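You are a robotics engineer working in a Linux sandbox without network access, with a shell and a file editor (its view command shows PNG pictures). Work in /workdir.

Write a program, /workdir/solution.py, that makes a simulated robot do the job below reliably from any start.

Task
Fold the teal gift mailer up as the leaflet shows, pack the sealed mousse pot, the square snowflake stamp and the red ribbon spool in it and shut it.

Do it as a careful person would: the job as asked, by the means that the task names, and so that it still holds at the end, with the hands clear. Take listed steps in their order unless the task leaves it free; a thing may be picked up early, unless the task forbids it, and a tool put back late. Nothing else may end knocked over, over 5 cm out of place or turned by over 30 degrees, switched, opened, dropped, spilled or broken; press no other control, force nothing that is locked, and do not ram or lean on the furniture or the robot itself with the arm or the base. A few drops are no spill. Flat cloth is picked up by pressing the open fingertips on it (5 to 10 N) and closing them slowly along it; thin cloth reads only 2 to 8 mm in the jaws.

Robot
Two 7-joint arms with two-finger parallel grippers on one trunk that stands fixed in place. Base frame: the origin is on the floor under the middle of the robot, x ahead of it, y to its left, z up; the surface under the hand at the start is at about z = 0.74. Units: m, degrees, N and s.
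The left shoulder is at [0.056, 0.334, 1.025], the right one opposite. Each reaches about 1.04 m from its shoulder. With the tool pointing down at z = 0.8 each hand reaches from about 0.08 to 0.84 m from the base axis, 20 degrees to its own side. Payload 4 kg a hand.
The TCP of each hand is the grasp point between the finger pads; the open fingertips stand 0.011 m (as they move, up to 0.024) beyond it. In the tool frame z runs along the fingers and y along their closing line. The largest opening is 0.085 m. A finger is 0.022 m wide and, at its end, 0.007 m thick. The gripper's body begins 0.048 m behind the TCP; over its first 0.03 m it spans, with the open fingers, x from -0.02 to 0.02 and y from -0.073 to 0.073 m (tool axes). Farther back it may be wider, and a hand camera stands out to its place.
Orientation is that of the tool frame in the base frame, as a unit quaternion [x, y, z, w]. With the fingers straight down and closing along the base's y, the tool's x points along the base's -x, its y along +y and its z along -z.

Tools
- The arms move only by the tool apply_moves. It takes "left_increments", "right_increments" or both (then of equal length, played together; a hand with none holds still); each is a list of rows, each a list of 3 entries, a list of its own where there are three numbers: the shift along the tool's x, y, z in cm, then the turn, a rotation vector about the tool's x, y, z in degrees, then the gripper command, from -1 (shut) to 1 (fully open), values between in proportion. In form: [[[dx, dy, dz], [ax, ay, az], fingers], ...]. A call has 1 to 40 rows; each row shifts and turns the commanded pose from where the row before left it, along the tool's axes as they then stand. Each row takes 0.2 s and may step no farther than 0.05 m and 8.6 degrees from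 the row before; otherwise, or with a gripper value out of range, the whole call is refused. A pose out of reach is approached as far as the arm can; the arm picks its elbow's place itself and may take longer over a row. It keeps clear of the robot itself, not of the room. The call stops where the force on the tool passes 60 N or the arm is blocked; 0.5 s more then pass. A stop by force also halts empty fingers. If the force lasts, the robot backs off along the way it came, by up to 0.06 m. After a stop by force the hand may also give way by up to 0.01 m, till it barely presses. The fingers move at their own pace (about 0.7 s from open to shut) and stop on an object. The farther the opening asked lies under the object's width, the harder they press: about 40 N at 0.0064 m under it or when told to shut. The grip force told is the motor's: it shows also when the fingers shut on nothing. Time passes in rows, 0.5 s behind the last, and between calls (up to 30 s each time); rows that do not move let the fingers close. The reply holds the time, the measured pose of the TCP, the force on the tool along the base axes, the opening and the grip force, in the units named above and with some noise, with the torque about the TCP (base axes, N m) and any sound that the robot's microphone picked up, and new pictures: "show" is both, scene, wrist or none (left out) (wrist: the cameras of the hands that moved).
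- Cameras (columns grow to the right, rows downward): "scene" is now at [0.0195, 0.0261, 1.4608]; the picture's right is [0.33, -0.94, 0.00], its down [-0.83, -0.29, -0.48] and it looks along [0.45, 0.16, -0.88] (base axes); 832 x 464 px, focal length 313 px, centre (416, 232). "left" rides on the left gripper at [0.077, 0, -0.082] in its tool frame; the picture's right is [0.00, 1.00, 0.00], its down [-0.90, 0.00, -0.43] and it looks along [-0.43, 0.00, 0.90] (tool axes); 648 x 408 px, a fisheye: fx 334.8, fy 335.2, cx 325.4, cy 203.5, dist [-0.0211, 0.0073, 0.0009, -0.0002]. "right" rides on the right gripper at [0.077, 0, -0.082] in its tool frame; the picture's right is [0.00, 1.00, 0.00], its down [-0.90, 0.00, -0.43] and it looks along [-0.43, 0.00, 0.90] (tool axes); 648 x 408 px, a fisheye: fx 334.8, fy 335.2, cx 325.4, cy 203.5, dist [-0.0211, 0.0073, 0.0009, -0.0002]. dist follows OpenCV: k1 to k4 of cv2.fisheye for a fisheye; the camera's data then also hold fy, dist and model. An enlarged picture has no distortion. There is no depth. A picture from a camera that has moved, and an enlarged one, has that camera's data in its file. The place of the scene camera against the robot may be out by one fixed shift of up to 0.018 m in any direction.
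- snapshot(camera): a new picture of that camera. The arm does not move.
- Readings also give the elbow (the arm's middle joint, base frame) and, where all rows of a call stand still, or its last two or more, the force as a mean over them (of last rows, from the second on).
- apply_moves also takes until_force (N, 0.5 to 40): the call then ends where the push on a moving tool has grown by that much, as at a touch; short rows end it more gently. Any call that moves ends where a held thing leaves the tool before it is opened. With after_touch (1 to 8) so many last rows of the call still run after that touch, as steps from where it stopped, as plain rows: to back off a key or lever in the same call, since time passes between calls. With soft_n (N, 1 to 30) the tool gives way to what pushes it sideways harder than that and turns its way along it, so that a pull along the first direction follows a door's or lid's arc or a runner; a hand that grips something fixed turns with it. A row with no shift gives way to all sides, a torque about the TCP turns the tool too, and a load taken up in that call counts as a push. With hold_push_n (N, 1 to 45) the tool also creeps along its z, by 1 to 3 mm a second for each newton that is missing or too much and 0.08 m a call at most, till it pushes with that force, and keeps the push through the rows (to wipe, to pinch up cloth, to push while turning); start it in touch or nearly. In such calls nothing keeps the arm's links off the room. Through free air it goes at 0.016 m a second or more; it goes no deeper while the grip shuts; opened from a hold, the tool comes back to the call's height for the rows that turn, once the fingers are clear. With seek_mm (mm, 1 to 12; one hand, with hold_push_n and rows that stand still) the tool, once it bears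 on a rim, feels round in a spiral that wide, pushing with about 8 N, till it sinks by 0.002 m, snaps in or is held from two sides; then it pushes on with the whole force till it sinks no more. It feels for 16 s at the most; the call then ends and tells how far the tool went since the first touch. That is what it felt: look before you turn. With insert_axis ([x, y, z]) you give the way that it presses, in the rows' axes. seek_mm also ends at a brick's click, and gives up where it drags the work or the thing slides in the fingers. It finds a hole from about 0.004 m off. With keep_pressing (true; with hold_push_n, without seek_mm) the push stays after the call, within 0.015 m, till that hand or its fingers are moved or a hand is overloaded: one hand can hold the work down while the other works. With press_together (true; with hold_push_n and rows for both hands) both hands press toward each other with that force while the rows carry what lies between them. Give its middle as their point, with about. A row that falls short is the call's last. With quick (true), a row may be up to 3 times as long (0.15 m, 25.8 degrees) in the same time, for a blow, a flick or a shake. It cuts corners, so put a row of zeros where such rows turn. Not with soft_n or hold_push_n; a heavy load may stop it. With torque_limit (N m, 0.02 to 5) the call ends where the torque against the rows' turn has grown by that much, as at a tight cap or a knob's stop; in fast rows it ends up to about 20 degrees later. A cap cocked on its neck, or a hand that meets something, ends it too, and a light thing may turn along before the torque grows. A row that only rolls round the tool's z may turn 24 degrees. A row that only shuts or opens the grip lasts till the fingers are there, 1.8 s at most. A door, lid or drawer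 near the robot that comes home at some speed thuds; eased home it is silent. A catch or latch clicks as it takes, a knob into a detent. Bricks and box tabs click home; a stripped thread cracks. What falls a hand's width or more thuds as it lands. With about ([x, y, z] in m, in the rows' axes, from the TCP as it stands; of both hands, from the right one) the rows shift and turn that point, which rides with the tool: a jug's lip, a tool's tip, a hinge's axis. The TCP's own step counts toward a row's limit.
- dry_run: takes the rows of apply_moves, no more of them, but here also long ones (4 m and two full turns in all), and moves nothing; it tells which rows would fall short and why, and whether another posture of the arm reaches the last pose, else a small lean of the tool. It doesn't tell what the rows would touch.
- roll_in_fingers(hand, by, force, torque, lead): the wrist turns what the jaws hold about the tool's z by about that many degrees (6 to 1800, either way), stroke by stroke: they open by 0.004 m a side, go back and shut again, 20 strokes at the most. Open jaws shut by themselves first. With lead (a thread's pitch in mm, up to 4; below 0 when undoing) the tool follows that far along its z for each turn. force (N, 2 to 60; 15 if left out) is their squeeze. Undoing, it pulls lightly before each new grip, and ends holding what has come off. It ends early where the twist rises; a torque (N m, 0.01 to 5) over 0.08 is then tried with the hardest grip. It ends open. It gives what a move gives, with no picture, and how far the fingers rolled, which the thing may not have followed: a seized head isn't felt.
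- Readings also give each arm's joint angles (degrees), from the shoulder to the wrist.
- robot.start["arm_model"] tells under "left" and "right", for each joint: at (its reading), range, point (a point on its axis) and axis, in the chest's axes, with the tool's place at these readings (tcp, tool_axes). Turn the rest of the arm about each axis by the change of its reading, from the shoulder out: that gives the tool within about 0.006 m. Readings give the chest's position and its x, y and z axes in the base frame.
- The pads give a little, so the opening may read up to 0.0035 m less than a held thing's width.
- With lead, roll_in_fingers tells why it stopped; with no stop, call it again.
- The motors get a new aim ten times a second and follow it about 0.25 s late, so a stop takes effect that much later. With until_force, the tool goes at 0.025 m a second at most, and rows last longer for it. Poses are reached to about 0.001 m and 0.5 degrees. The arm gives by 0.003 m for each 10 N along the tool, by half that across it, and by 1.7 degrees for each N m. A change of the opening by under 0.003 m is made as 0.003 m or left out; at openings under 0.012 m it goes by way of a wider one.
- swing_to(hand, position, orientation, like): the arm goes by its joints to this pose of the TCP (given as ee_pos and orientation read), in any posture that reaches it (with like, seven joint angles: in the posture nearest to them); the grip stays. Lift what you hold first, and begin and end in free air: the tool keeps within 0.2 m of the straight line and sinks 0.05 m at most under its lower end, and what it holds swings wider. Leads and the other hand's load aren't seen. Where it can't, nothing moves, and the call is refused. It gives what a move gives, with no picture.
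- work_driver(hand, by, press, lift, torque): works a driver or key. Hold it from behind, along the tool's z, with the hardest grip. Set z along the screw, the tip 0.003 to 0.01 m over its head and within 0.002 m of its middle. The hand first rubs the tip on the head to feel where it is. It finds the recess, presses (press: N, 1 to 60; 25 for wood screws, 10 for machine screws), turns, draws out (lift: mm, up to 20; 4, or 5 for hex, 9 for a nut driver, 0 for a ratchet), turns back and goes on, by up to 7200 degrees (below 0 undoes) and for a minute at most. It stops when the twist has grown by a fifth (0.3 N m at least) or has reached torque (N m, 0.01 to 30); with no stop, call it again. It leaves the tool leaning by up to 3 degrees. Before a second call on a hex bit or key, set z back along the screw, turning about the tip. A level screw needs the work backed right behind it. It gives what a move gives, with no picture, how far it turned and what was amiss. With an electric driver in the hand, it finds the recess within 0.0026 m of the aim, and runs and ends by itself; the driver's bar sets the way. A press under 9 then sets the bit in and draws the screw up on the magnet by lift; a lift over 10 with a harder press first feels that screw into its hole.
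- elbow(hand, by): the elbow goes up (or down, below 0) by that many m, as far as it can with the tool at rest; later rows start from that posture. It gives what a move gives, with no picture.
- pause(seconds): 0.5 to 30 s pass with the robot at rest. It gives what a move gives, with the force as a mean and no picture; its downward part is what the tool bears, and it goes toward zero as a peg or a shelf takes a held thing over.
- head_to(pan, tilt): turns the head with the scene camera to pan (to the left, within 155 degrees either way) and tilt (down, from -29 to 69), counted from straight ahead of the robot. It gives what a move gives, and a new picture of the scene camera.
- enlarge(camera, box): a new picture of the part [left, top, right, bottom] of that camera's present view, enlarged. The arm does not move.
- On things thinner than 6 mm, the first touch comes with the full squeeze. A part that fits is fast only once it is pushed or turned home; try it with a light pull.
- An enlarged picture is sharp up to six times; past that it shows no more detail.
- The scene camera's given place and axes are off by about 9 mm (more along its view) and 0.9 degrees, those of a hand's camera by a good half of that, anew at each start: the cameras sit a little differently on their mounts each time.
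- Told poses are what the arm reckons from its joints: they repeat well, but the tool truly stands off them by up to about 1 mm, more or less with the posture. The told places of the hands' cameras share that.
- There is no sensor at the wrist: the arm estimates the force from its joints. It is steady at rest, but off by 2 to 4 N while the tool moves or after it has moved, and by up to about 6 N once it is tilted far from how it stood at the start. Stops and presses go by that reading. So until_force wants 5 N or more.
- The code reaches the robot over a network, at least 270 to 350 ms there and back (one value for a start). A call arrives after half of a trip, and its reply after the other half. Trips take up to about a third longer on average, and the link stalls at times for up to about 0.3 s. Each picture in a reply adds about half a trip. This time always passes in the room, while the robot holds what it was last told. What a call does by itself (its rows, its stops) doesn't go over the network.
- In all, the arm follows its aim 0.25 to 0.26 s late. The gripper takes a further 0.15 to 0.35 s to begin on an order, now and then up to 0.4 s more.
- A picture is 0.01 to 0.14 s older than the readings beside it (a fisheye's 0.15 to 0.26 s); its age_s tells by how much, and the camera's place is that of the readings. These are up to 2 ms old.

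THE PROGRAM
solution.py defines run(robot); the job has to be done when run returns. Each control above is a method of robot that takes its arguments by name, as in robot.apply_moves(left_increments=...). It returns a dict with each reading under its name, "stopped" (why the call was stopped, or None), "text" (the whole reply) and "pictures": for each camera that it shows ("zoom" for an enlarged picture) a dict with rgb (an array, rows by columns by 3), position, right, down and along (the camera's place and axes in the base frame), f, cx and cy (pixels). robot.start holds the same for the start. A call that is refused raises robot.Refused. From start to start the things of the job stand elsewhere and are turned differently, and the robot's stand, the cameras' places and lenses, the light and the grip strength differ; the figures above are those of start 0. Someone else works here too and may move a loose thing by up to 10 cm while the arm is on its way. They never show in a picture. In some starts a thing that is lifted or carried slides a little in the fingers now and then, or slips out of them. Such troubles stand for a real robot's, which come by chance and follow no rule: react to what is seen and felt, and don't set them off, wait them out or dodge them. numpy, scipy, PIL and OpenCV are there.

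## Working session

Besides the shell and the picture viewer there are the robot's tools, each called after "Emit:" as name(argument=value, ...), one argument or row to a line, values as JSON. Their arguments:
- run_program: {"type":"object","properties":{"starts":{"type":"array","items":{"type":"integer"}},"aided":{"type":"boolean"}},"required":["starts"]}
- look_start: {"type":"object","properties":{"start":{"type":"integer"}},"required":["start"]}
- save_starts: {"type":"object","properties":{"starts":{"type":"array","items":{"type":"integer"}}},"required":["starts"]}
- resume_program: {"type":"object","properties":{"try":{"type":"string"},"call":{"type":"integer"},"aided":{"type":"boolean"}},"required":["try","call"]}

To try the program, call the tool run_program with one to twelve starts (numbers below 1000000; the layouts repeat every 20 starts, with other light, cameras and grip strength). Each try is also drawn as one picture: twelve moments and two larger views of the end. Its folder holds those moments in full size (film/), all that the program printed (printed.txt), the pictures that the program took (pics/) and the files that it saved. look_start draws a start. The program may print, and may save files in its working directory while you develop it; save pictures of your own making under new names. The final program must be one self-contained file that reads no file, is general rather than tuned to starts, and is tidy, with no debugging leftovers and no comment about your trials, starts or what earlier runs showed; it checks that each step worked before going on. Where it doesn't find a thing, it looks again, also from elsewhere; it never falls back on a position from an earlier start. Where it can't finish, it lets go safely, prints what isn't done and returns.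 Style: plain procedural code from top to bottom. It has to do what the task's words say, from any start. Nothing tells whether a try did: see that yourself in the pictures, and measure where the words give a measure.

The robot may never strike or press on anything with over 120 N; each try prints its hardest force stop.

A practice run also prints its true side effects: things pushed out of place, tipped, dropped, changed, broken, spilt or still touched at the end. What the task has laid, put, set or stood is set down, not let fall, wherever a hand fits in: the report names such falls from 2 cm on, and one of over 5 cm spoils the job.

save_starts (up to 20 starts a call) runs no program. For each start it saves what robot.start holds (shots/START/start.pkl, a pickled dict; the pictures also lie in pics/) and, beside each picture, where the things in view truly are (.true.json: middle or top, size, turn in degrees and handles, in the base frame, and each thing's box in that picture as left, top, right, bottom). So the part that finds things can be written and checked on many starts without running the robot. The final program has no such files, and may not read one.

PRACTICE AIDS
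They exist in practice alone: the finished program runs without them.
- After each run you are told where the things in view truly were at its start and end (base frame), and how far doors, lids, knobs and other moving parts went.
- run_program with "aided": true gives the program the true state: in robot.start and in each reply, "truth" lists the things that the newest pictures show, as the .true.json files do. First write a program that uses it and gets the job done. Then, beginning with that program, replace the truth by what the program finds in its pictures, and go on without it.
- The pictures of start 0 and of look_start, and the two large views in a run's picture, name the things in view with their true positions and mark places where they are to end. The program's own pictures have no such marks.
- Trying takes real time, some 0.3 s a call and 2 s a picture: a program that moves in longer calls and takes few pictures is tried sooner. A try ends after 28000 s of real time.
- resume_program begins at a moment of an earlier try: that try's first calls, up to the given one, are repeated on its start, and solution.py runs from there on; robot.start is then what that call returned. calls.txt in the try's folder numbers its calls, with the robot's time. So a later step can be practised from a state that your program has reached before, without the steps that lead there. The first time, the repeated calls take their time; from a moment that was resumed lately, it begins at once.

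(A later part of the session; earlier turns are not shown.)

```bash
cd /workdir/src; cat p2_vision.py p3_see.py p4_look.py
```

```text
# ---------------------------------------------------------------- pictures

# How each hand's camera sits off its told place: a turn and a shift in its own axes.
mounts = {side: np.zeros(6) for side in SIDES}


def disc(radius):
    return cv2.getStructuringElement(cv2.MORPH_ELLIPSE, (2 * radius + 1,) * 2)


def view_of(side, picture):
    """A picture with its colours judged against the table's; cuts marks the card's brown edges."""
    rgb = picture["rgb"].astype(np.float32)
    light = rgb.mean(axis=2)
    grey = np.ptp(rgb, axis=2) < 0.25 * light
    grey &= light >= np.percentile(light[grey], 60)
    rgb *= 200 / np.median(rgb[grey], axis=0)
    red, green, blue = cv2.split(cv2.GaussianBlur(rgb, (0, 0), 0.8))
    tint = (green + blue) / 2 - red
    teal = (tint > 0.25 * green) & (tint > 9)
    table = (green > 70) & (np.abs(tint) < 0.12 * green) & (np.abs(green - blue) < 0.1 * green)
    around = cv2.morphologyEx(tint, cv2.MORPH_CLOSE, disc(5))
    cuts = cv2.GaussianBlur(np.clip((around - tint) / np.maximum(around, 15) - 0.3, 0, 1), (0, 0), 1.5)
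    return dict(picture, side=side, rgb=rgb, tint=tint, teal=teal, table=table, cuts=cuts)


def camera_of(view, mount=None):
    mount = mounts[view["side"]] if mount is None else mount
    axes = np.column_stack([view["right"], view["down"], view["along"]])
    turn = Rotation.from_rotvec(mount[:3], degrees=True).as_matrix()
    return np.asarray(view["position"]) * 1000 + axes @ mount[3:], axes @ turn


def project(view, points, mount=None):
    """The column and row at which the fisheye shows these points of the base frame."""
    position, axes = camera_of(view, mount)
    ray = (points - position) @ axes
    radius = np.hypot(ray[..., 0], ray[..., 1]) + 1e-9
    angle = np.minimum(np.arctan2(radius, ray[..., 2]), 1.5)
    bent = angle * np.polyval([*view["dist"][::-1], 1], angle ** 2)
    return (ray[..., :2] * (bent / radius)[..., None] * (view["f"], view["fy"])
            + (view["cx"] - 0.5, view["cy"] - 0.5))


def sample(image, pixels):
    return map_coordinates(image, [pixels[..., 1], pixels[..., 0]], output=float, order=1)


def draw(shape, polygons):
    mask = np.zeros(shape, np.uint8)
    for polygon in polygons:
        cv2.fillPoly(mask, [np.round(polygon * 8).astype(np.int32)], 1, shift=3)
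    return mask


def on_panels(state, points):
    """Points given by panel, as in the flat blank, in the base frame."""
    frames = panel_frames(state)
    return to_base(np.vstack([p @ frames[name][0].T + frames[name][1]
                              for name, p in points.items()]), state)


def silhouettes(views, state):
    points = {name: RIMS[name][0] + (0, 0, CARD / 2) for name in PANELS}
    ends = np.cumsum([len(p) for p in points.values()])[:-1]
    placed = on_panels(state, points)
    return [draw(view["teal"].shape, np.split(project(view, placed), ends)) for view in views]


def find_edges(view, state, reach):
    """Where the mailer's outline should stand against the table, the edge that the picture shows.

    Returns the points of the model by panel, the edge's pixel and normal for each of them, and
    the number of places at which the picture could have shown an edge.
    """
    frames = panel_frames(state)
    eye = (camera_of(view)[0] - to_base((0, 0, 0), state)) @ rz(state["yaw"])
    points, out, along = {}, {}, {}
    for name, (turn, shift) in frames.items():
        spots, normals = RIMS[name]
        points[name] = spots + (0, 0, CARD * ((eye - shift) @ turn[:, 2] > 0))
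        out[name] = points[name] + normals
        along[name] = points[name] + np.cross(normals, (0, 0, 1))
    pixels, out, along = (project(view, on_panels(state, p)) for p in (points, out, along))
    normal = (along - pixels)[:, ::-1] * (1, -1)
    normal *= np.sign(np.sum(normal * (out - pixels), axis=1))[:, None]
    normal /= np.linalg.norm(normal, axis=1)[:, None] + 1e-9

    def across(image, start, steps):
        return sample(image, start[:, None] + normal[:, None] * np.asarray(steps)[:, None])

    shape = silhouettes([view], state)[0]
    usable = (across(shape, pixels, (2.5, 4, 6)).max(axis=1) < 0.3) & (
        across(shape, pixels, (-2, -3.5)).min(axis=1) > 0.7)
    usable &= across(view["teal"] | view["table"], pixels, (-4, 5)).min(axis=1) > 0.5
    steps = np.arange(-reach - 4, reach + 5)
    teal, table = (across(view[kind], pixels, steps) > 0.5 for kind in ("teal", "table"))
    leaves = teal[:, 2:-6] & teal[:, 3:-5] & ~teal[:, 4:-4] & table[:, 8:]
    nearest = np.where(leaves, np.abs(steps[4:-4]), 999).argmin(axis=1)
    pixels = pixels + normal * (steps[4:-4][nearest] - 0.5)[:, None]
    tint = across(view["tint"], pixels, np.arange(-3.5, 3.6, 0.5))
    inside, outside = tint[:, :2].mean(axis=1), tint[:, -2:].mean(axis=1)
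    share = np.clip((tint - outside[:, None]) / np.maximum(inside - outside, 1)[:, None], 0, 1)
    pixels = pixels + normal * (share.sum(axis=1) * 0.5 - 3.75)[:, None]
    found = usable & leaves.any(axis=1)
    ends = np.cumsum([len(p) for p in points.values()])[:-1]
    points = {name: p[keep] for (name, p), keep in zip(points.items(), np.split(found, ends))}
    return points, pixels[found], normal[found], usable.sum()


def fit_edges(views, state, spread, calibrate=False):
    """Move the model onto the edges in the views; spread tells how far each value may be off.

    Returns the new state and the share of the outline that then lies on an edge.
    """
    keys, sides = list(spread), list(SIDES) if calibrate else []
    first = np.r_[[state[key] for key in keys], np.zeros(6 * len(sides))]
    scale = np.r_[list(spread.values()), np.tile([0.6] * 3 + [5] * 3, len(sides))]
    values = np.r_[first[:len(keys)], *(mounts[side] for side in sides)]

    def unpack(numbers):
        return (dict(state, **dict(zip(keys, numbers))),
                {**mounts, **dict(zip(sides, numbers[len(keys):].reshape(-1, 6)))})

    def misfit(numbers, edges):
        trial, seats = unpack(numbers)
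        return np.concatenate([
            np.sum((project(view, on_panels(trial, points), seats[view["side"]]) - pixels)
                   * normal, axis=1) for view, (points, pixels, normal, _) in zip(views, edges)])

    for reach in (16, 12, 8, 5, 3, 3):
        edges = [find_edges(view, unpack(values)[0], reach) for view in views]
        error = misfit(values, edges)
        slope = np.column_stack([(misfit(values + 0.01 * step, edges) - error) / 0.01
                                 for step in np.eye(len(values))]) * scale
        change = np.zeros(len(values))
        for _ in range(5):
            weight = 0.3 / (1 + ((error + slope @ change) / (reach / 4)) ** 2)
            change = -np.linalg.solve((slope.T * weight) @ slope + np.eye(len(values)),
                                      slope.T @ (weight * error) + (values - first) / scale)
        values = values + change * scale
        mounts.update(unpack(values)[1])
    close = np.sum(np.abs(misfit(values, edges)) < 1.5)
    return unpack(values)[0], close / max(sum(edge[3] for edge in edges), 40)


def overlap(views, state):
    """How well the model covers what is teal, leaves the table bare and follows the cut edges."""
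    tops = on_panels(state, UPPER_EDGES)
    return sum(float(view["evidence"][shape > 0].sum()) + 25 * sample(view["cuts"], project(view, tops)).sum()
               for view, shape in zip(views, silhouettes(views, state)))


def scanned(views, state, choices):
    """The state with the best of several sets of values; in doubt, creases stay as they were."""
    return max((dict(state, **choice) for choice in choices),
               key=lambda trial: overlap(views, trial) - 3 * sum(abs(trial[key] - box[key]) for key in FOLDS))


# ---------------------------------------------------------------- the table and what is on it

POT, STAMP, SPOOL = "mousse pot", "snowflake stamp", "ribbon spool"
WIDTHS = {POT: 46, STAMP: 40, SPOOL: 44}
CELL = 5
GRID = np.stack(np.meshgrid(np.arange(100.0, 1100, CELL), np.arange(-700.0, 950, CELL), [TABLE],
                            indexing="ij"), axis=-1)[:, :, 0]

# The table's front edge, and points of whatever else is teal.
room = {"edge": 0.0, "clutter": np.zeros((0, 3))}

# An item's middle and the direction of its longest side, in the base frame, and if it lies on its side.
Item = namedtuple("Item", "middle turn lying")
items = {}


def photo(side):
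    """A picture from a hand that rests in free air, where it also shows best how it follows its aim."""
    picture = call("snapshot", camera=SIDE[side])["pictures"][SIDE[side]]
    aims[side] = measured(side)
    return with_evidence(view_of(side, picture))


def with_evidence(view):
    """Mark each pixel as mailer (1), table (-1) or neither; other teal things count as neither."""
    spots = np.round(project(view, room["clutter"])).astype(int)
    spots = spots[np.all((spots >= 0) & (spots < view["teal"].shape[::-1]), axis=1)]
    hidden = np.zeros(view["teal"].shape, np.uint8)
    hidden[spots[:, 1], spots[:, 0]] = 1
    clear = cv2.dilate(hidden, disc(8)) == 0
    teal, table = view["teal"] & clear, view["table"] & clear
    return dict(view, teal=teal, table=table, evidence=teal.astype(np.int8) - table)


def from_above(views, kind):
    """The cells of the grid that any view shows to be of this kind."""
    return np.any([sample(view[kind], project(view, GRID)) > 0.5 for view in views], axis=0)


def footprint(state, origin, shape):
    points = on_panels(state, {name: RIMS[name][0] for name in PANELS})
    ends = np.cumsum([len(RIMS[name][0]) for name in PANELS])[:-1]
    return draw(shape, np.split((points[:, 1::-1] - origin[1::-1]) / CELL, ends))


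def find_blank(views):
    """Search the whole table for the flat blank; returns its state and how well it fits."""
    evidence = from_above(views, "teal").astype(np.float32) - from_above(views, "table")
    best = (-np.inf, None)
    for yaw in range(-180, 180, 5):
        state = dict(dict.fromkeys(box, 0.0), yaw=yaw)
        shape = footprint(state, vec(-320, -320), (129, 129))
        kernel = 1.5 * shape - 0.5 * cv2.dilate(shape, disc(5))
        score = cv2.filter2D(evidence, -1, kernel, borderType=cv2.BORDER_CONSTANT)
        x, y, _ = GRID[np.unravel_index(score.argmax(), score.shape)]
        best = max(best, (score.max(), dict(state, x=x, y=y)), key=lambda pair: pair[0])
    return fit_edges(views, best[1], {"x": 20, "y": 20, "yaw": 5}, calibrate=True)


def map_room(views):
    """Note the table's front edge, and whatever else is teal."""
    blank = cv2.dilate(footprint(box, GRID[0, 0], GRID.shape[:2]), disc(3)) > 0
    table, teal = from_above(views, "table"), from_above(views, "teal")
    free = ~blank & ~teal & (np.abs(GRID[..., 1] - 120) < 500)
    bare = np.sum(table & free, axis=1) > 0.7 * np.sum(free, axis=1)
    row = int((box["x"] - GRID[0, 0, 0]) / CELL)
    while row > 0 and bare[row - 1]:
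        row -= 1
    room["edge"] = GRID[row, 0, 0]
    teal = cv2.morphologyEx((teal & ~blank).astype(np.uint8), cv2.MORPH_OPEN, disc(1)) > 0
    room["clutter"] = np.vstack([GRID[teal], GRID[teal & ~table] + (0, 0, 50)])


def find_item(view, name, around, radius):
    """An item, if the view shows it within radius of a place; its turn holds only as seen from above."""
    cell = 1.5
    steps = np.arange(-radius - 75, radius + 75, cell)
    grid = np.stack(np.meshgrid(around[0] + steps, around[1] + steps, [TABLE + 18], indexing="ij"), axis=-1)[:, :, 0]
    pixels = project(view, grid).astype(np.float32)
    red, green, blue = cv2.split(cv2.remap(view["rgb"], pixels, None, cv2.INTER_LINEAR))

    def mean(image, size):
        return cv2.blur(image, (int(size / cell) | 1,) * 2)

    def patches(mask, size):
        return cv2.morphologyEx(np.float32(mask & (grid[..., 0] > room["edge"] + 15)), cv2.MORPH_OPEN, disc(size))

    warm = (red > 45) & (green > 0.72 * red) & (green < 0.96 * red)
    colours = {POT: patches(warm & (blue < 0.58 * red), 1),
               STAMP: patches(warm & (blue >= 0.58 * red) & (blue < 0.86 * red), 1),
               SPOOL: patches((red > 45) & (green < 0.6 * red) & (blue > 0.9 * green), 1)}
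    own, others = colours[name], sum(colours.values()) - colours[name]
    if name == SPOOL and radius < 200 and mean(own, 44).max() < 0.28:    # its underside is a white disc
        inside, outside = (np.array([np.roll(mean(blue, 3), np.rint(vec(cos(a), sin(a)) * reach / cell).astype(int), (0, 1))
                                     for a in range(0, 360, 30)]) for reach in (19, 26))
        white = ((inside - outside).min(axis=0) > 3) & (outside.max(axis=0) > 0) & (inside.min(axis=0) > 0.9 * blue)
        own = np.maximum(own, cv2.dilate(np.float32(white), disc(12)))
    score = mean(own, 44) - 0.7 * mean(others, 44) - 1.2 * mean(own, 130)
    score[np.hypot(*np.meshgrid(steps, steps)) > radius] = 0
    if score.max() < 0.12:
        return None
    distance = np.linalg.norm(grid - grid[np.unravel_index(score.argmax(), score.shape)], axis=2)
    blob = (own + (name == STAMP) * colours[POT] > 0) & (distance < 42)
    parts = cv2.connectedComponents(cv2.dilate(blob.astype(np.uint8), disc(2)))[1]
    blob &= np.isin(parts, parts[blob & (own > 0) & (distance < 30)])
    hull = cv2.convexHull(np.argwhere(blob).astype(np.int32))[:, 0]
    shape = draw(blob.shape, [hull[:, ::-1]]) > 0
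    if not 500 < shape.sum() * cell ** 2 < 4000:
        return None
    _, (length, width), turn = cv2.minAreaRect(hull)
    return Item(grid[shape].mean(axis=0), turn + 90 * (width > length), max(length, width) > 1.35 * min(length, width))


def note_items(views, names=WIDTHS):
    """Take each item's place from the view that shows it most nearly from above."""
    for name in names:
        sights = [(find_item(view, name, (box["x"], box["y"] - 80), 480), camera_of(view)[0]) for view in views]
        sights = [(np.linalg.norm((found.middle - eye)[:2]), found) for found, eye in sights if found]
        if sights:
            items[name] = min(sights, key=lambda sight: sight[0])[1]


# ---------------------------------------------------------------- looking

POSTURE = {1: [10, 33, -20, 82, 10, 75, 148], -1: [-20, 33, -50, 82, 24, 78, 148]}

doubted = {}    # the mailer's place when a close look last disagreed with it


def lookout(side):
    return Pose(vec(side * 175, 40, 270), ry(side * 25) @ rx(-10) @ inward(side, 25), OPEN)


def parked(side, gap=0):
    return Pose(vec(side * 210, -40, 130), ry(side * 15) @ inward(side, 35), gap)


def take_posture(side, pose):
    place, axes = tcp_of(pose)
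    call("swing_to", hand=SIDE[side], position=(place / 1000).tolist(),
         orientation=Rotation.from_matrix(axes).as_quat().tolist(), like=POSTURE[side])
    aims[side] = measured(side)


def survey():
    """Find the blank, the items and the table's edge."""
    box.update(x=500, y=130, yaw=-90)
    for side in (-1, 1):
        take_posture(side, Pose(vec(side * 220, 0, 290), inward(side, 10), OPEN))
    for outward in (0, 130, -60):
        views = []
        for y, tilt in ((-60, -25), (40, 8)):
            move({side: Pose(vec(side * (220 + outward), y, 290), rx(tilt) @ inward(side, 10), OPEN) for side in SIDES})
            views += [photo(side) for side in SIDES]
        state, share = find_blank(views)
        if share > 0.7:
            box.update(state)
            map_room(views)
            note_items(views)
            return
    raise Unfinished("the flat mailer was not found")


def locate(views, changed=()):
    """Update the mailer from these views; the changed creases may stand at any angle."""
    state = dict(box)
    for wide in (False, True):
        if wide:
            shifts = range(-132, 133, 22)
            state = scanned(views, box, [{"x": box["x"] + x, "y": box["y"] + y, "yaw": box["yaw"] + a}
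                                         for x in shifts for y in shifts for a in (-40, -20, 0, 20, 40)])
        for size, span in ((8, 130), (3, 13), (1, 5)):
            for key in PLACE:
                state = scanned(views, state, [{key: state[key] + size * i / (2 if key == "yaw" else 1)}
                                               for i in (0, -1, 1, -2, 2, -3, 3)])
            for key in changed:
                angles = state[key] + np.arange(-span, span + 1, min(size, 4))
                state = scanned(views, state, [{key: a} for a in angles if -5 < a < 135])
        spread = {**dict.fromkeys(FOLDS, 1.5), **dict.fromkeys(changed, 3), "x": 10, "y": 10, "yaw": 4}
        state, share = fit_edges(views, state, spread)
        if share > 0.7:
            box.update(state)
            return True
    return False


def look(expected=None):
    """Measure the mailer with both hand cameras; expected gives the creases that were worked on."""
    expected = expected or {}
    box.update(expected)
    for offset in ((0, 0, 0), (0, -60, 30), (0, 30, 60)):
        move({side: carried(moved(lookout(side), *offset), dict(box, yaw=-90)) for side in SIDES})
        views = [photo(side) for side in SIDES]
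        if locate(views, list(expected)) or locate(views, FOLDS):
            note_items(views)
            return views
    raise Unfinished("the mailer is lost from sight")


def calibrate():
    """Learn how the cameras sit on the hands, from the flat blank seen from all round."""
    for _ in range(3):
        views = look()
        for side in SIDES:
            for y, z, spin in ((50, 190, 90), (30, 170, 180)):
                move({side: Pose(vec(side * 65, y, z), ry(side * 10) @ rz(-side * spin) @ ALONG, OPEN)})
                views.append(photo(side))
            move({side: [Pose(vec(side * 100, 40, 230), ACROSS[side], OPEN), lookout(side)]})
        state, share = fit_edges(views, box, {"x": 20, "y": 20, "yaw": 5}, calibrate=True)
        if share > 0.85:
            box.update(state)
            return
    raise Unfinished("the pictures of the flat mailer do not agree")


def approach(ways, slack=12):
    """Move up to the mailer, and make sure that it still is where it was seen."""
    move(ways)
    views = [photo(side) for side in ways]
    if doubted and not off_place(doubted, 5, 2):    # a look from above has confirmed this place
        doubted.clear()
        return
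    area = sum(np.count_nonzero(shape) for shape in silhouettes(views, box))
    nudged = scanned(views, box, [{key: box[key] + step} for key in PLACE for step in (-45, -slack, slack, 45)])
    if overlap(views, box) < max(0.25 * area, overlap(views, nudged) - 0.01 * area):
        doubted.update(box)
        raise Interrupted("the mailer seems to have moved")
```

```bash
cd /workdir/src; cat p5_fold.py
```

```text
# ---------------------------------------------------------------- placing the mailer

def work_place():
    """Where the blank can be turned between the items and the clutter, its front wall toward the robot."""
    edge, clutter = room["edge"], room["clutter"]
    beside = clutter[(clutter[:, 0] < edge + 450) & (clutter[:, 1] > box["y"] + 120), 1]
    right = max((item.middle[1] for item in items.values()), default=-150)
    y = min(max(right + 290, 130), beside.min(initial=900) - 295)
    return {"x": edge + np.clip(450 - edge, 145, 165), "y": np.clip(y, 90, 210), "yaw": -90}


def drag_blank(goal):
    """One stroke toward the goal, with open fingers pressed on a side flap."""
    middle = vec(0, 80, 0)
    turn = np.clip(1.08 * wrapped(goal["yaw"] - box["yaw"]), -85, 85)
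    states = []
    for shift, spin in ((0, 0), (0.5, 0), (1, 0), *((1, share) for share in np.linspace(0.2, 1, 5))):
        yaw = box["yaw"] + turn * spin
        x, y, _ = to_base(middle) + shift * (to_base(middle, goal) - to_base(middle)) - rz(yaw) @ middle
        states.append({"x": x, "y": y, "yaw": yaw})

    def strain(choice):
        side, flap = choice
        spots = np.array([to_base((122 * flap, 0, 0), state)[:2] for state in states])
        return np.max(np.abs(np.linalg.norm(spots - SHOULDER[side], axis=1) - 480)
                      + 0.7 * np.maximum(0, side * (spots[:, 1] - goal["y"]))
                      + 10 * np.maximum(0, room["edge"] + 50 - spots[:, 0]))

    side, flap = min(((side, flap) for side in SIDES for flap in SIDES), key=strain)
    roll = wrapped(box["yaw"] + turn / 2 + side * 110, 180) - side * 110 - turn / 2

    def above(x, y, z, spin):
        return Pose(to_box((x, y, TABLE + z)), rz(spin - box["yaw"]) @ DOWN, OPEN)

    press = Pose(vec(122 * flap, 0, -5), rz(roll - box["yaw"]) @ DOWN, OPEN)
    approach({side: [above(*to_base(press.tip)[:2], 220, roll / 2), moved(press, z=45)],
              -side: above(goal["x"], goal["y"] + side * 330, 290, side * 20)}, slack=25)
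    move({side: moved(press, z=13)})
    move({side: press}, step=4)
    move({side: [carried(press, state) for state in states]}, step=20, turn=5)
    end = present(side)
    move({side: moved(end, z=30)}, step=10)
    move({side: above(*to_base(end.tip)[:2], 220, (roll + turn) / 2)})
    box.update(states[-1])
    look()


def at_front(side, angle, gap):
    """The fingers astride the front wall while it stands at this angle."""
    upright = Pose(vec(side * 40, -56.5, 28), ry(side * 22) @ ACROSS[side], gap)
    return turned(upright, rx(90 - angle), vec(0, -56.5, CARD / 2))


def shift_box(goal):
    """Slide the mailer to the goal by its front wall."""
    grip = at_front(1, box["front"], 30)
    approach({1: [parked(1), backed(grip, 100), backed(grip, 45)]})
    move({1: grip}, step=15)
    move({1: opened(grip, 0)})
    move({1: carried(opened(grip, 0), goal)}, step=12, turn=3)
    box.update({key: goal[key] for key in PLACE})
    move({1: grip})
    move({1: [backed(grip, 100), parked(1, 30)]})
    look()


# ---------------------------------------------------------------- front and back walls

def pressing(x, y, axes):
    """The shut fingers resting on the card that lies on the table."""
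    return touching((x, y, CARD), (0, 0, 1), axes)


def hooked(crease, outward, length, angle, axes, depth, push):
    """The open hand with one pad against the edge of a wall, which is raised by angle.

    The finger tip reaches past the edge by depth, and is aimed toward the crease by push.
    """
    def radial(a):
        return vec(0, outward * cos(a), sin(a))

    edge = vec(*crease, CARD / 2) + length * radial(angle) + CARD / 2 * radial(angle - 90)
    tilt = np.degrees(np.arctan2(-axes[1, 2] * outward, -axes[2, 2]))
    tip = edge - depth * radial(max(angle, 90 - tilt)) - push * radial(min(angle, 30))
    return Pose(tip - axes[:, 1] * np.sign(axes[1, 1] * outward) * OPEN / 2, axes, OPEN)


def raise_front(effort):
    """Lift the flat front wall by friction on its edge, take it anew from below and fold it over."""
    def hook(angle, push, depth, tilt=18):
        axes = ry(np.interp(angle, (55, 90), (0, 18))) @ rx(tilt) @ ACROSS[1]
        return hooked((np.interp(angle, (55, 90), (25, 55)), -56.5), -1, 58.7, angle, axes, depth, push)

    push, bite = 11 + 1.5 * effort, 1.2 + 0.4 * effort
    hold, start = pressing(0, 10, ry(-27) @ rx(-24) @ ALONG), hook(0, -7, bite, 6)
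    approach({-1: [moved(hold, z=80), moved(hold, z=12)], 1: [moved(start, z=80), moved(start, z=12)]})
    move({-1: moved(hold, z=-17), 1: start}, step=4)
    if box["front"] < 12:
        move({-1: moved(hold, y=-7, z=-17), 1: hook(0, push, bite, 6)}, step=3)
        move({1: [hook(angle, push, bite, 6) for angle in range(4, 50, 4)]}, step=4)
        move({-1: moved(hold, y=-2, z=-17), 1: [hook(48, -8, 0, 6), hook(30, -8, 0)]}, step=10)
    move({1: hook(14, -8, 12)}, step=10)
    move({1: [hook(angle, np.interp(angle, (30, 60), (6, 3)), 12) for angle in (14, 20, 25, 30, 35, 40)]}, step=6)
    move({1: [hook(angle, np.interp(angle, (30, 60), (6, 3)), 12) for angle in (*range(50, 140, 10), 141)]}, step=10)
    wait(5 + 3 * effort)
    move({1: [hook(angle, 0, 12) for angle in range(125, 60, -15)]}, step=15)
    move({1: moved(hook(65, 0, 12), 20, -10, 70), -1: moved(hold, z=90)})
    look({"front": 82})


def raise_back(effort):
    """The same for the back wall, which is taken by the far edge of the lid's left wing."""
    def hook(angle, push, depth, tilt=18):
        axes = (ry(-np.interp(angle, (55, 80), (0, 12))) @ rz(np.interp(angle, (55, 80), (20, 0)))
                @ rx(-tilt) @ ACROSS[-1])
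        return hooked((-107, 56.5), 1, 151.7, angle, axes, depth, push)

    push, bite = 5 + 1.5 * effort, 1.2 + 0.4 * effort
    hold, start = pressing(10, 10, ry(33) @ ALONG), hook(0, -7, bite, 6)
    approach({1: [moved(hold, z=90), moved(hold, z=12)], -1: [moved(start, z=90), moved(start, z=12)]})
    move({1: moved(hold, z=-14), -1: start}, step=4)
    if box["back"] < 6:
        move({-1: hook(0, push, bite, 6)}, step=3)
        move({-1: [hook(angle, push, bite, 6) for angle in (2, 4, 7, *range(10, 45, 5))]}, step=10)
        move({-1: [hook(angle, -10, 0, 18 - 0.3 * angle) for angle in (40, 30, 20, 10)]}, step=20)
    move({-1: hook(6, -10, 14)}, step=20)
    move({-1: [hook(angle, np.interp(angle, (30, 60), (4, 0)), np.interp(angle, (30, 60), (14, 20)))
               for angle in (6, *range(10, 45, 5), 50, 60, 70, 78)]}, step=12)
    wait(2)
    move({-1: [hook(angle, 0, 20) for angle in (70, 60, 50, 40, 32)]}, step=20)
    aside = pressing(138, 0, ry(35) @ inward(1, 25))    # the lid needs the room over the base
    move({1: [moved(hold, z=12), moved(aside, z=12)]}, step=30)
    move({1: moved(aside, z=-12)}, step=4)
    move({-1: [hook(angle, 0, 22) for angle in (*range(40, 150, 10), 147)]}, step=20)
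    wait(8 + 3 * effort)
    move({-1: [hook(angle, 0, 22) for angle in (*range(130, 70, -10), 75)]}, step=25)
    move({-1: moved(hook(75, 0, 22), -90, 0, 20), 1: moved(aside, x=40, z=80)})
    look({"back": 80, "lid": 0, "front": box["front"]})


# ---------------------------------------------------------------- ears

def steadying(side):
    """The way of a shut hand down to the base between the long walls, and its pose on the base."""
    hold = pressing(side * 24, 0, ry(side * 17) @ ALONG)
    return [parked(side), Pose(hold.tip + (0, -15, 90), ry(side * 17) @ rx(5) @ ALONG, 0), moved(hold, z=12)], hold


def fold_ears(side, effort):
    way, hold = steadying(-side)
    ears = {wall: f"{SIDE[side]} {name} ear" for wall, name in ((1, "back"), (-1, "front"))}
    ears = {wall: ear for wall, ear in ears.items() if box[ear] < EAR_IN}
    most = 160 + 6 * effort

    def push(wall, angle):
        lean = np.interp(angle, (60, 130), (45, 35)) if wall > 0 else 20
        axes = (ry(side * lean) @ rx(np.interp(angle, (30, 130), (-8, 14) if wall > 0 else (8, -4)))
                @ inward(side, np.interp(angle, (0, 90), (35, 0))))
        return behind(ears[wall], side * 130, wall * np.interp(angle, (0, 90, 150), (80, 74, 80)), axes,
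                      {ears[wall]: angle})

    for number, wall in enumerate(ears):
        start = push(wall, -20)
        near = moved(start, x=side * 50, z=20)
        if number == 0:
            approach({side: [parked(side), near], -side: way})
        else:
            move({side: [moved(near, y=-near.tip[1]), near]}, step=30)
        move({side: start, -side: moved(hold, z=-8)}, step=8)
        move({side: [push(wall, angle) for angle in (*range(0, most, 15), most)]}, step=12)
        wait(5)
        move({side: [*(push(wall, angle) for angle in range(most - 15, 60, -15)),
                     moved(push(wall, 60), x=side * 25, z=15)]}, step=15)
    move({side: parked(side), -side: way[::-1]})
    look({"back": box["back"] - 4, "front": box["front"] - 4, **dict.fromkeys(ears.values(), 92)})


def stand_walls(effort):
    """Folding the ears leaves the long walls leaning out; push them upright again."""
    def push_back(angle):
        return behind("right wing", 102, 186, ry(25) @ rx(-5) @ ALONG, {"back": angle})

    def push_front(angle):
        return behind("front", 50, -101, ry(20) @ rx(10) @ ALONG, {"front": angle})

    way, hold = steadying(-1)
    back, front = min(box["back"], 72) - 12, min(box["front"], 70) - 15
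    approach({1: [moved(push_back(back), 100, -60), moved(push_back(back), 90), push_back(back)], -1: way})
    move({-1: moved(hold, z=-10)}, step=8)
    move({1: [push_back(angle) for angle in (70, 80, 90, 100 + 5 * effort)]}, step=15)
    move({1: [push_back(85), push_back(70), moved(push_back(70), 90)]}, step=30)
    move({1: [parked(1), moved(push_front(front), 40, -10, 60), push_front(front)]})
    move({1: [push_front(angle) for angle in (70, 80, 90, 98 + 5 * effort)]}, step=8)
    move({1: [push_front(85), push_front(65), moved(push_front(65), 40, -10, 70)]}, step=20)
    move({1: parked(1), -1: way[::-1]})
    look({"back": 80, "front": 80})


# ---------------------------------------------------------------- side walls

latched = dict.fromkeys(SIDES, False)


def under_flap(side, angle):
    """The shut fingers under the end of a side flap that is raised by angle."""
    def radial(a):
        return vec(side * cos(a), 0, sin(a))

    axes = ry(side * 40) @ inward(side, np.interp(angle, (30, 70), (75, 10)))
    contact = vec(side * 93.2, 0, 0) + 122 * radial(angle) - 20 * radial(max(angle, 50))
    pose = backed(touching(contact, radial(-40), axes), -7)
    return backed(pose, max(0, 1.5 - (pose.tip + TIP @ axes.T)[:, 2].min()) / cos(40))


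def rolling(side, outer, roll, lean, reach, gap=None):
    """One finger tip on the inner wall, reach from its crease; without gap, the other on the outer wall."""
    name = SIDE[side]
    turn, shift = panel_frames({**box, f"{name} outer": outer, f"{name} top": roll / 2,
                                f"{name} inner": roll / 2})[f"{name} inner"]
    axes, out, normal = ry(side * lean) @ ALONG, vec(side * cos(lean), 0, -sin(lean)), -turn[:, 2]
    tip = turn @ (side * (158 + reach), -4, 0) + shift
    tip += normal * max((y * out + up * axes[:, 2]) @ normal for y, up in [(0, 0), *TIP_PROFILE])
    if gap is None:
        gap = (94.7 - side * tip[0] + 37.5 * max(0, -sin(lean))) / cos(lean)
    return Pose(tip + out * gap / 2, axes, gap)


def press_tabs(side):
    """Pinch the double wall lightly and press its top with the palm until the tabs click."""
    def astride(z, gap):
        return Pose(vec(side * 89.8, 37, z), rx(48) @ ALONG, gap)

    move({side: opened(present(side), 13.5)})
    move({side: [Pose(vec(side * 89.8, 0, 24), ALONG, 13.5), astride(27, 13.5)]}, step=5, turn=5)
    gap = 8.8
    for _ in range(10):
        move({side: astride(27, gap)})
        squeeze = reading(side, "grip_force")
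        if 2 < squeeze < 10:    # a harder pinch keeps the inner wall from sliding down
            for z in range(18, -13, -3):
                if "click" not in sounds and reading(side, "force")[2] < 42:
                    move({side: astride(z, gap)}, step=3)
            move({side: astride(27, gap)}, step=5)
        if "click" in sounds:
            return
        gap += 0.25 if squeeze > 10 else -0.2
        move({side: astride(27, 13.5)})


def fold_side(side, effort):
    """Raise a side flap over the ears, roll its inner wall into the box and press its tabs home."""
    outer, top, inner = (f"{SIDE[side]} {part}" for part in ("outer", "top", "inner"))
    front, raised, rolled = box["front"], box[outer], box[top] + box[inner]
    grip, hold = at_front(-side, front, 30), at_front(-side, 90, 0)
    flat = raised < 35
    if flat:
        start = moved(under_flap(side, 15), x=side * 22)
    else:
        start = rolling(side, raised - 8, rolled - 12, 35, 40, 57)
    approach({-side: [parked(-side), backed(grip, 110), backed(grip, 50)],
              side: [parked(side), moved(backed(start, 50), z=60), backed(start, 50)]})
    move({-side: grip, side: start}, step=15)
    move({-side: opened(grip, 0)})
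    if flat:    # tip the whole mailer, so that the flap leaves the table
        tipped = turned(at_front(-side, front - 5, 0), ry(-side * 4.5), hold.tip)
        move({-side: moved(tipped, z=15 + 3 * effort)}, step=6, holding=True)
        move({side: under_flap(side, 15)}, step=10)
    move({-side: moved(hold, z=-3)}, step=6)
    if present(-side).tip[2] > hold.tip[2] + 6 or reading(-side, "force")[2] > 18:
        raise Interrupted("the mailer has slid in the fingers")
    if flat:
        move({side: [under_flap(side, angle) for angle in range(20, 80, 10)]}, step=12)
        move({side: rolling(side, 65, 8, 35, 44, 57)}, step=10)
    move({side: [rolling(side, angle, max(roll, min(rolled, 90)), 35, np.interp(roll, (30, 90), (44, 36)), 57)
                 for angle, roll in ((80, 12), *((91, roll) for roll in range(15, 91, 15)))]}, step=10)
    sounds.clear()
    # From 150 degrees on the inner finger slides upward, which lifts the tabs over the base.
    for roll, lean, reach in ((105, 27, 37), (120, 15, 40), (135, 0, 45), (150, -8, 47), (160, -5, 45),
                              (170, 0, 43), (180, 2, 42)):
        move({side: rolling(side, 90, roll, lean, reach)}, step=3, turn=2)
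    if "click" not in sounds:
        press_tabs(side)
    latched[side] = "click" in sounds
    loose = opened(present(side), 30)
    move({side: loose, -side: opened(hold, 30)})
    upright = Pose(vec(side * 89.8, -4, 40), ALONG, 30)
    move({side: [upright, moved(upright, z=60), parked(side, 30)],
          -side: [backed(hold, 70), parked(-side, 30)]}, step=30)
    ears = [f"{SIDE[side]} {wall} ear" for wall in ("front", "back")]
    box.update(dict.fromkeys(ears, 90))
    look({outer: 90, top: 81, inner: 99, "front": 89, "back": 89})
```

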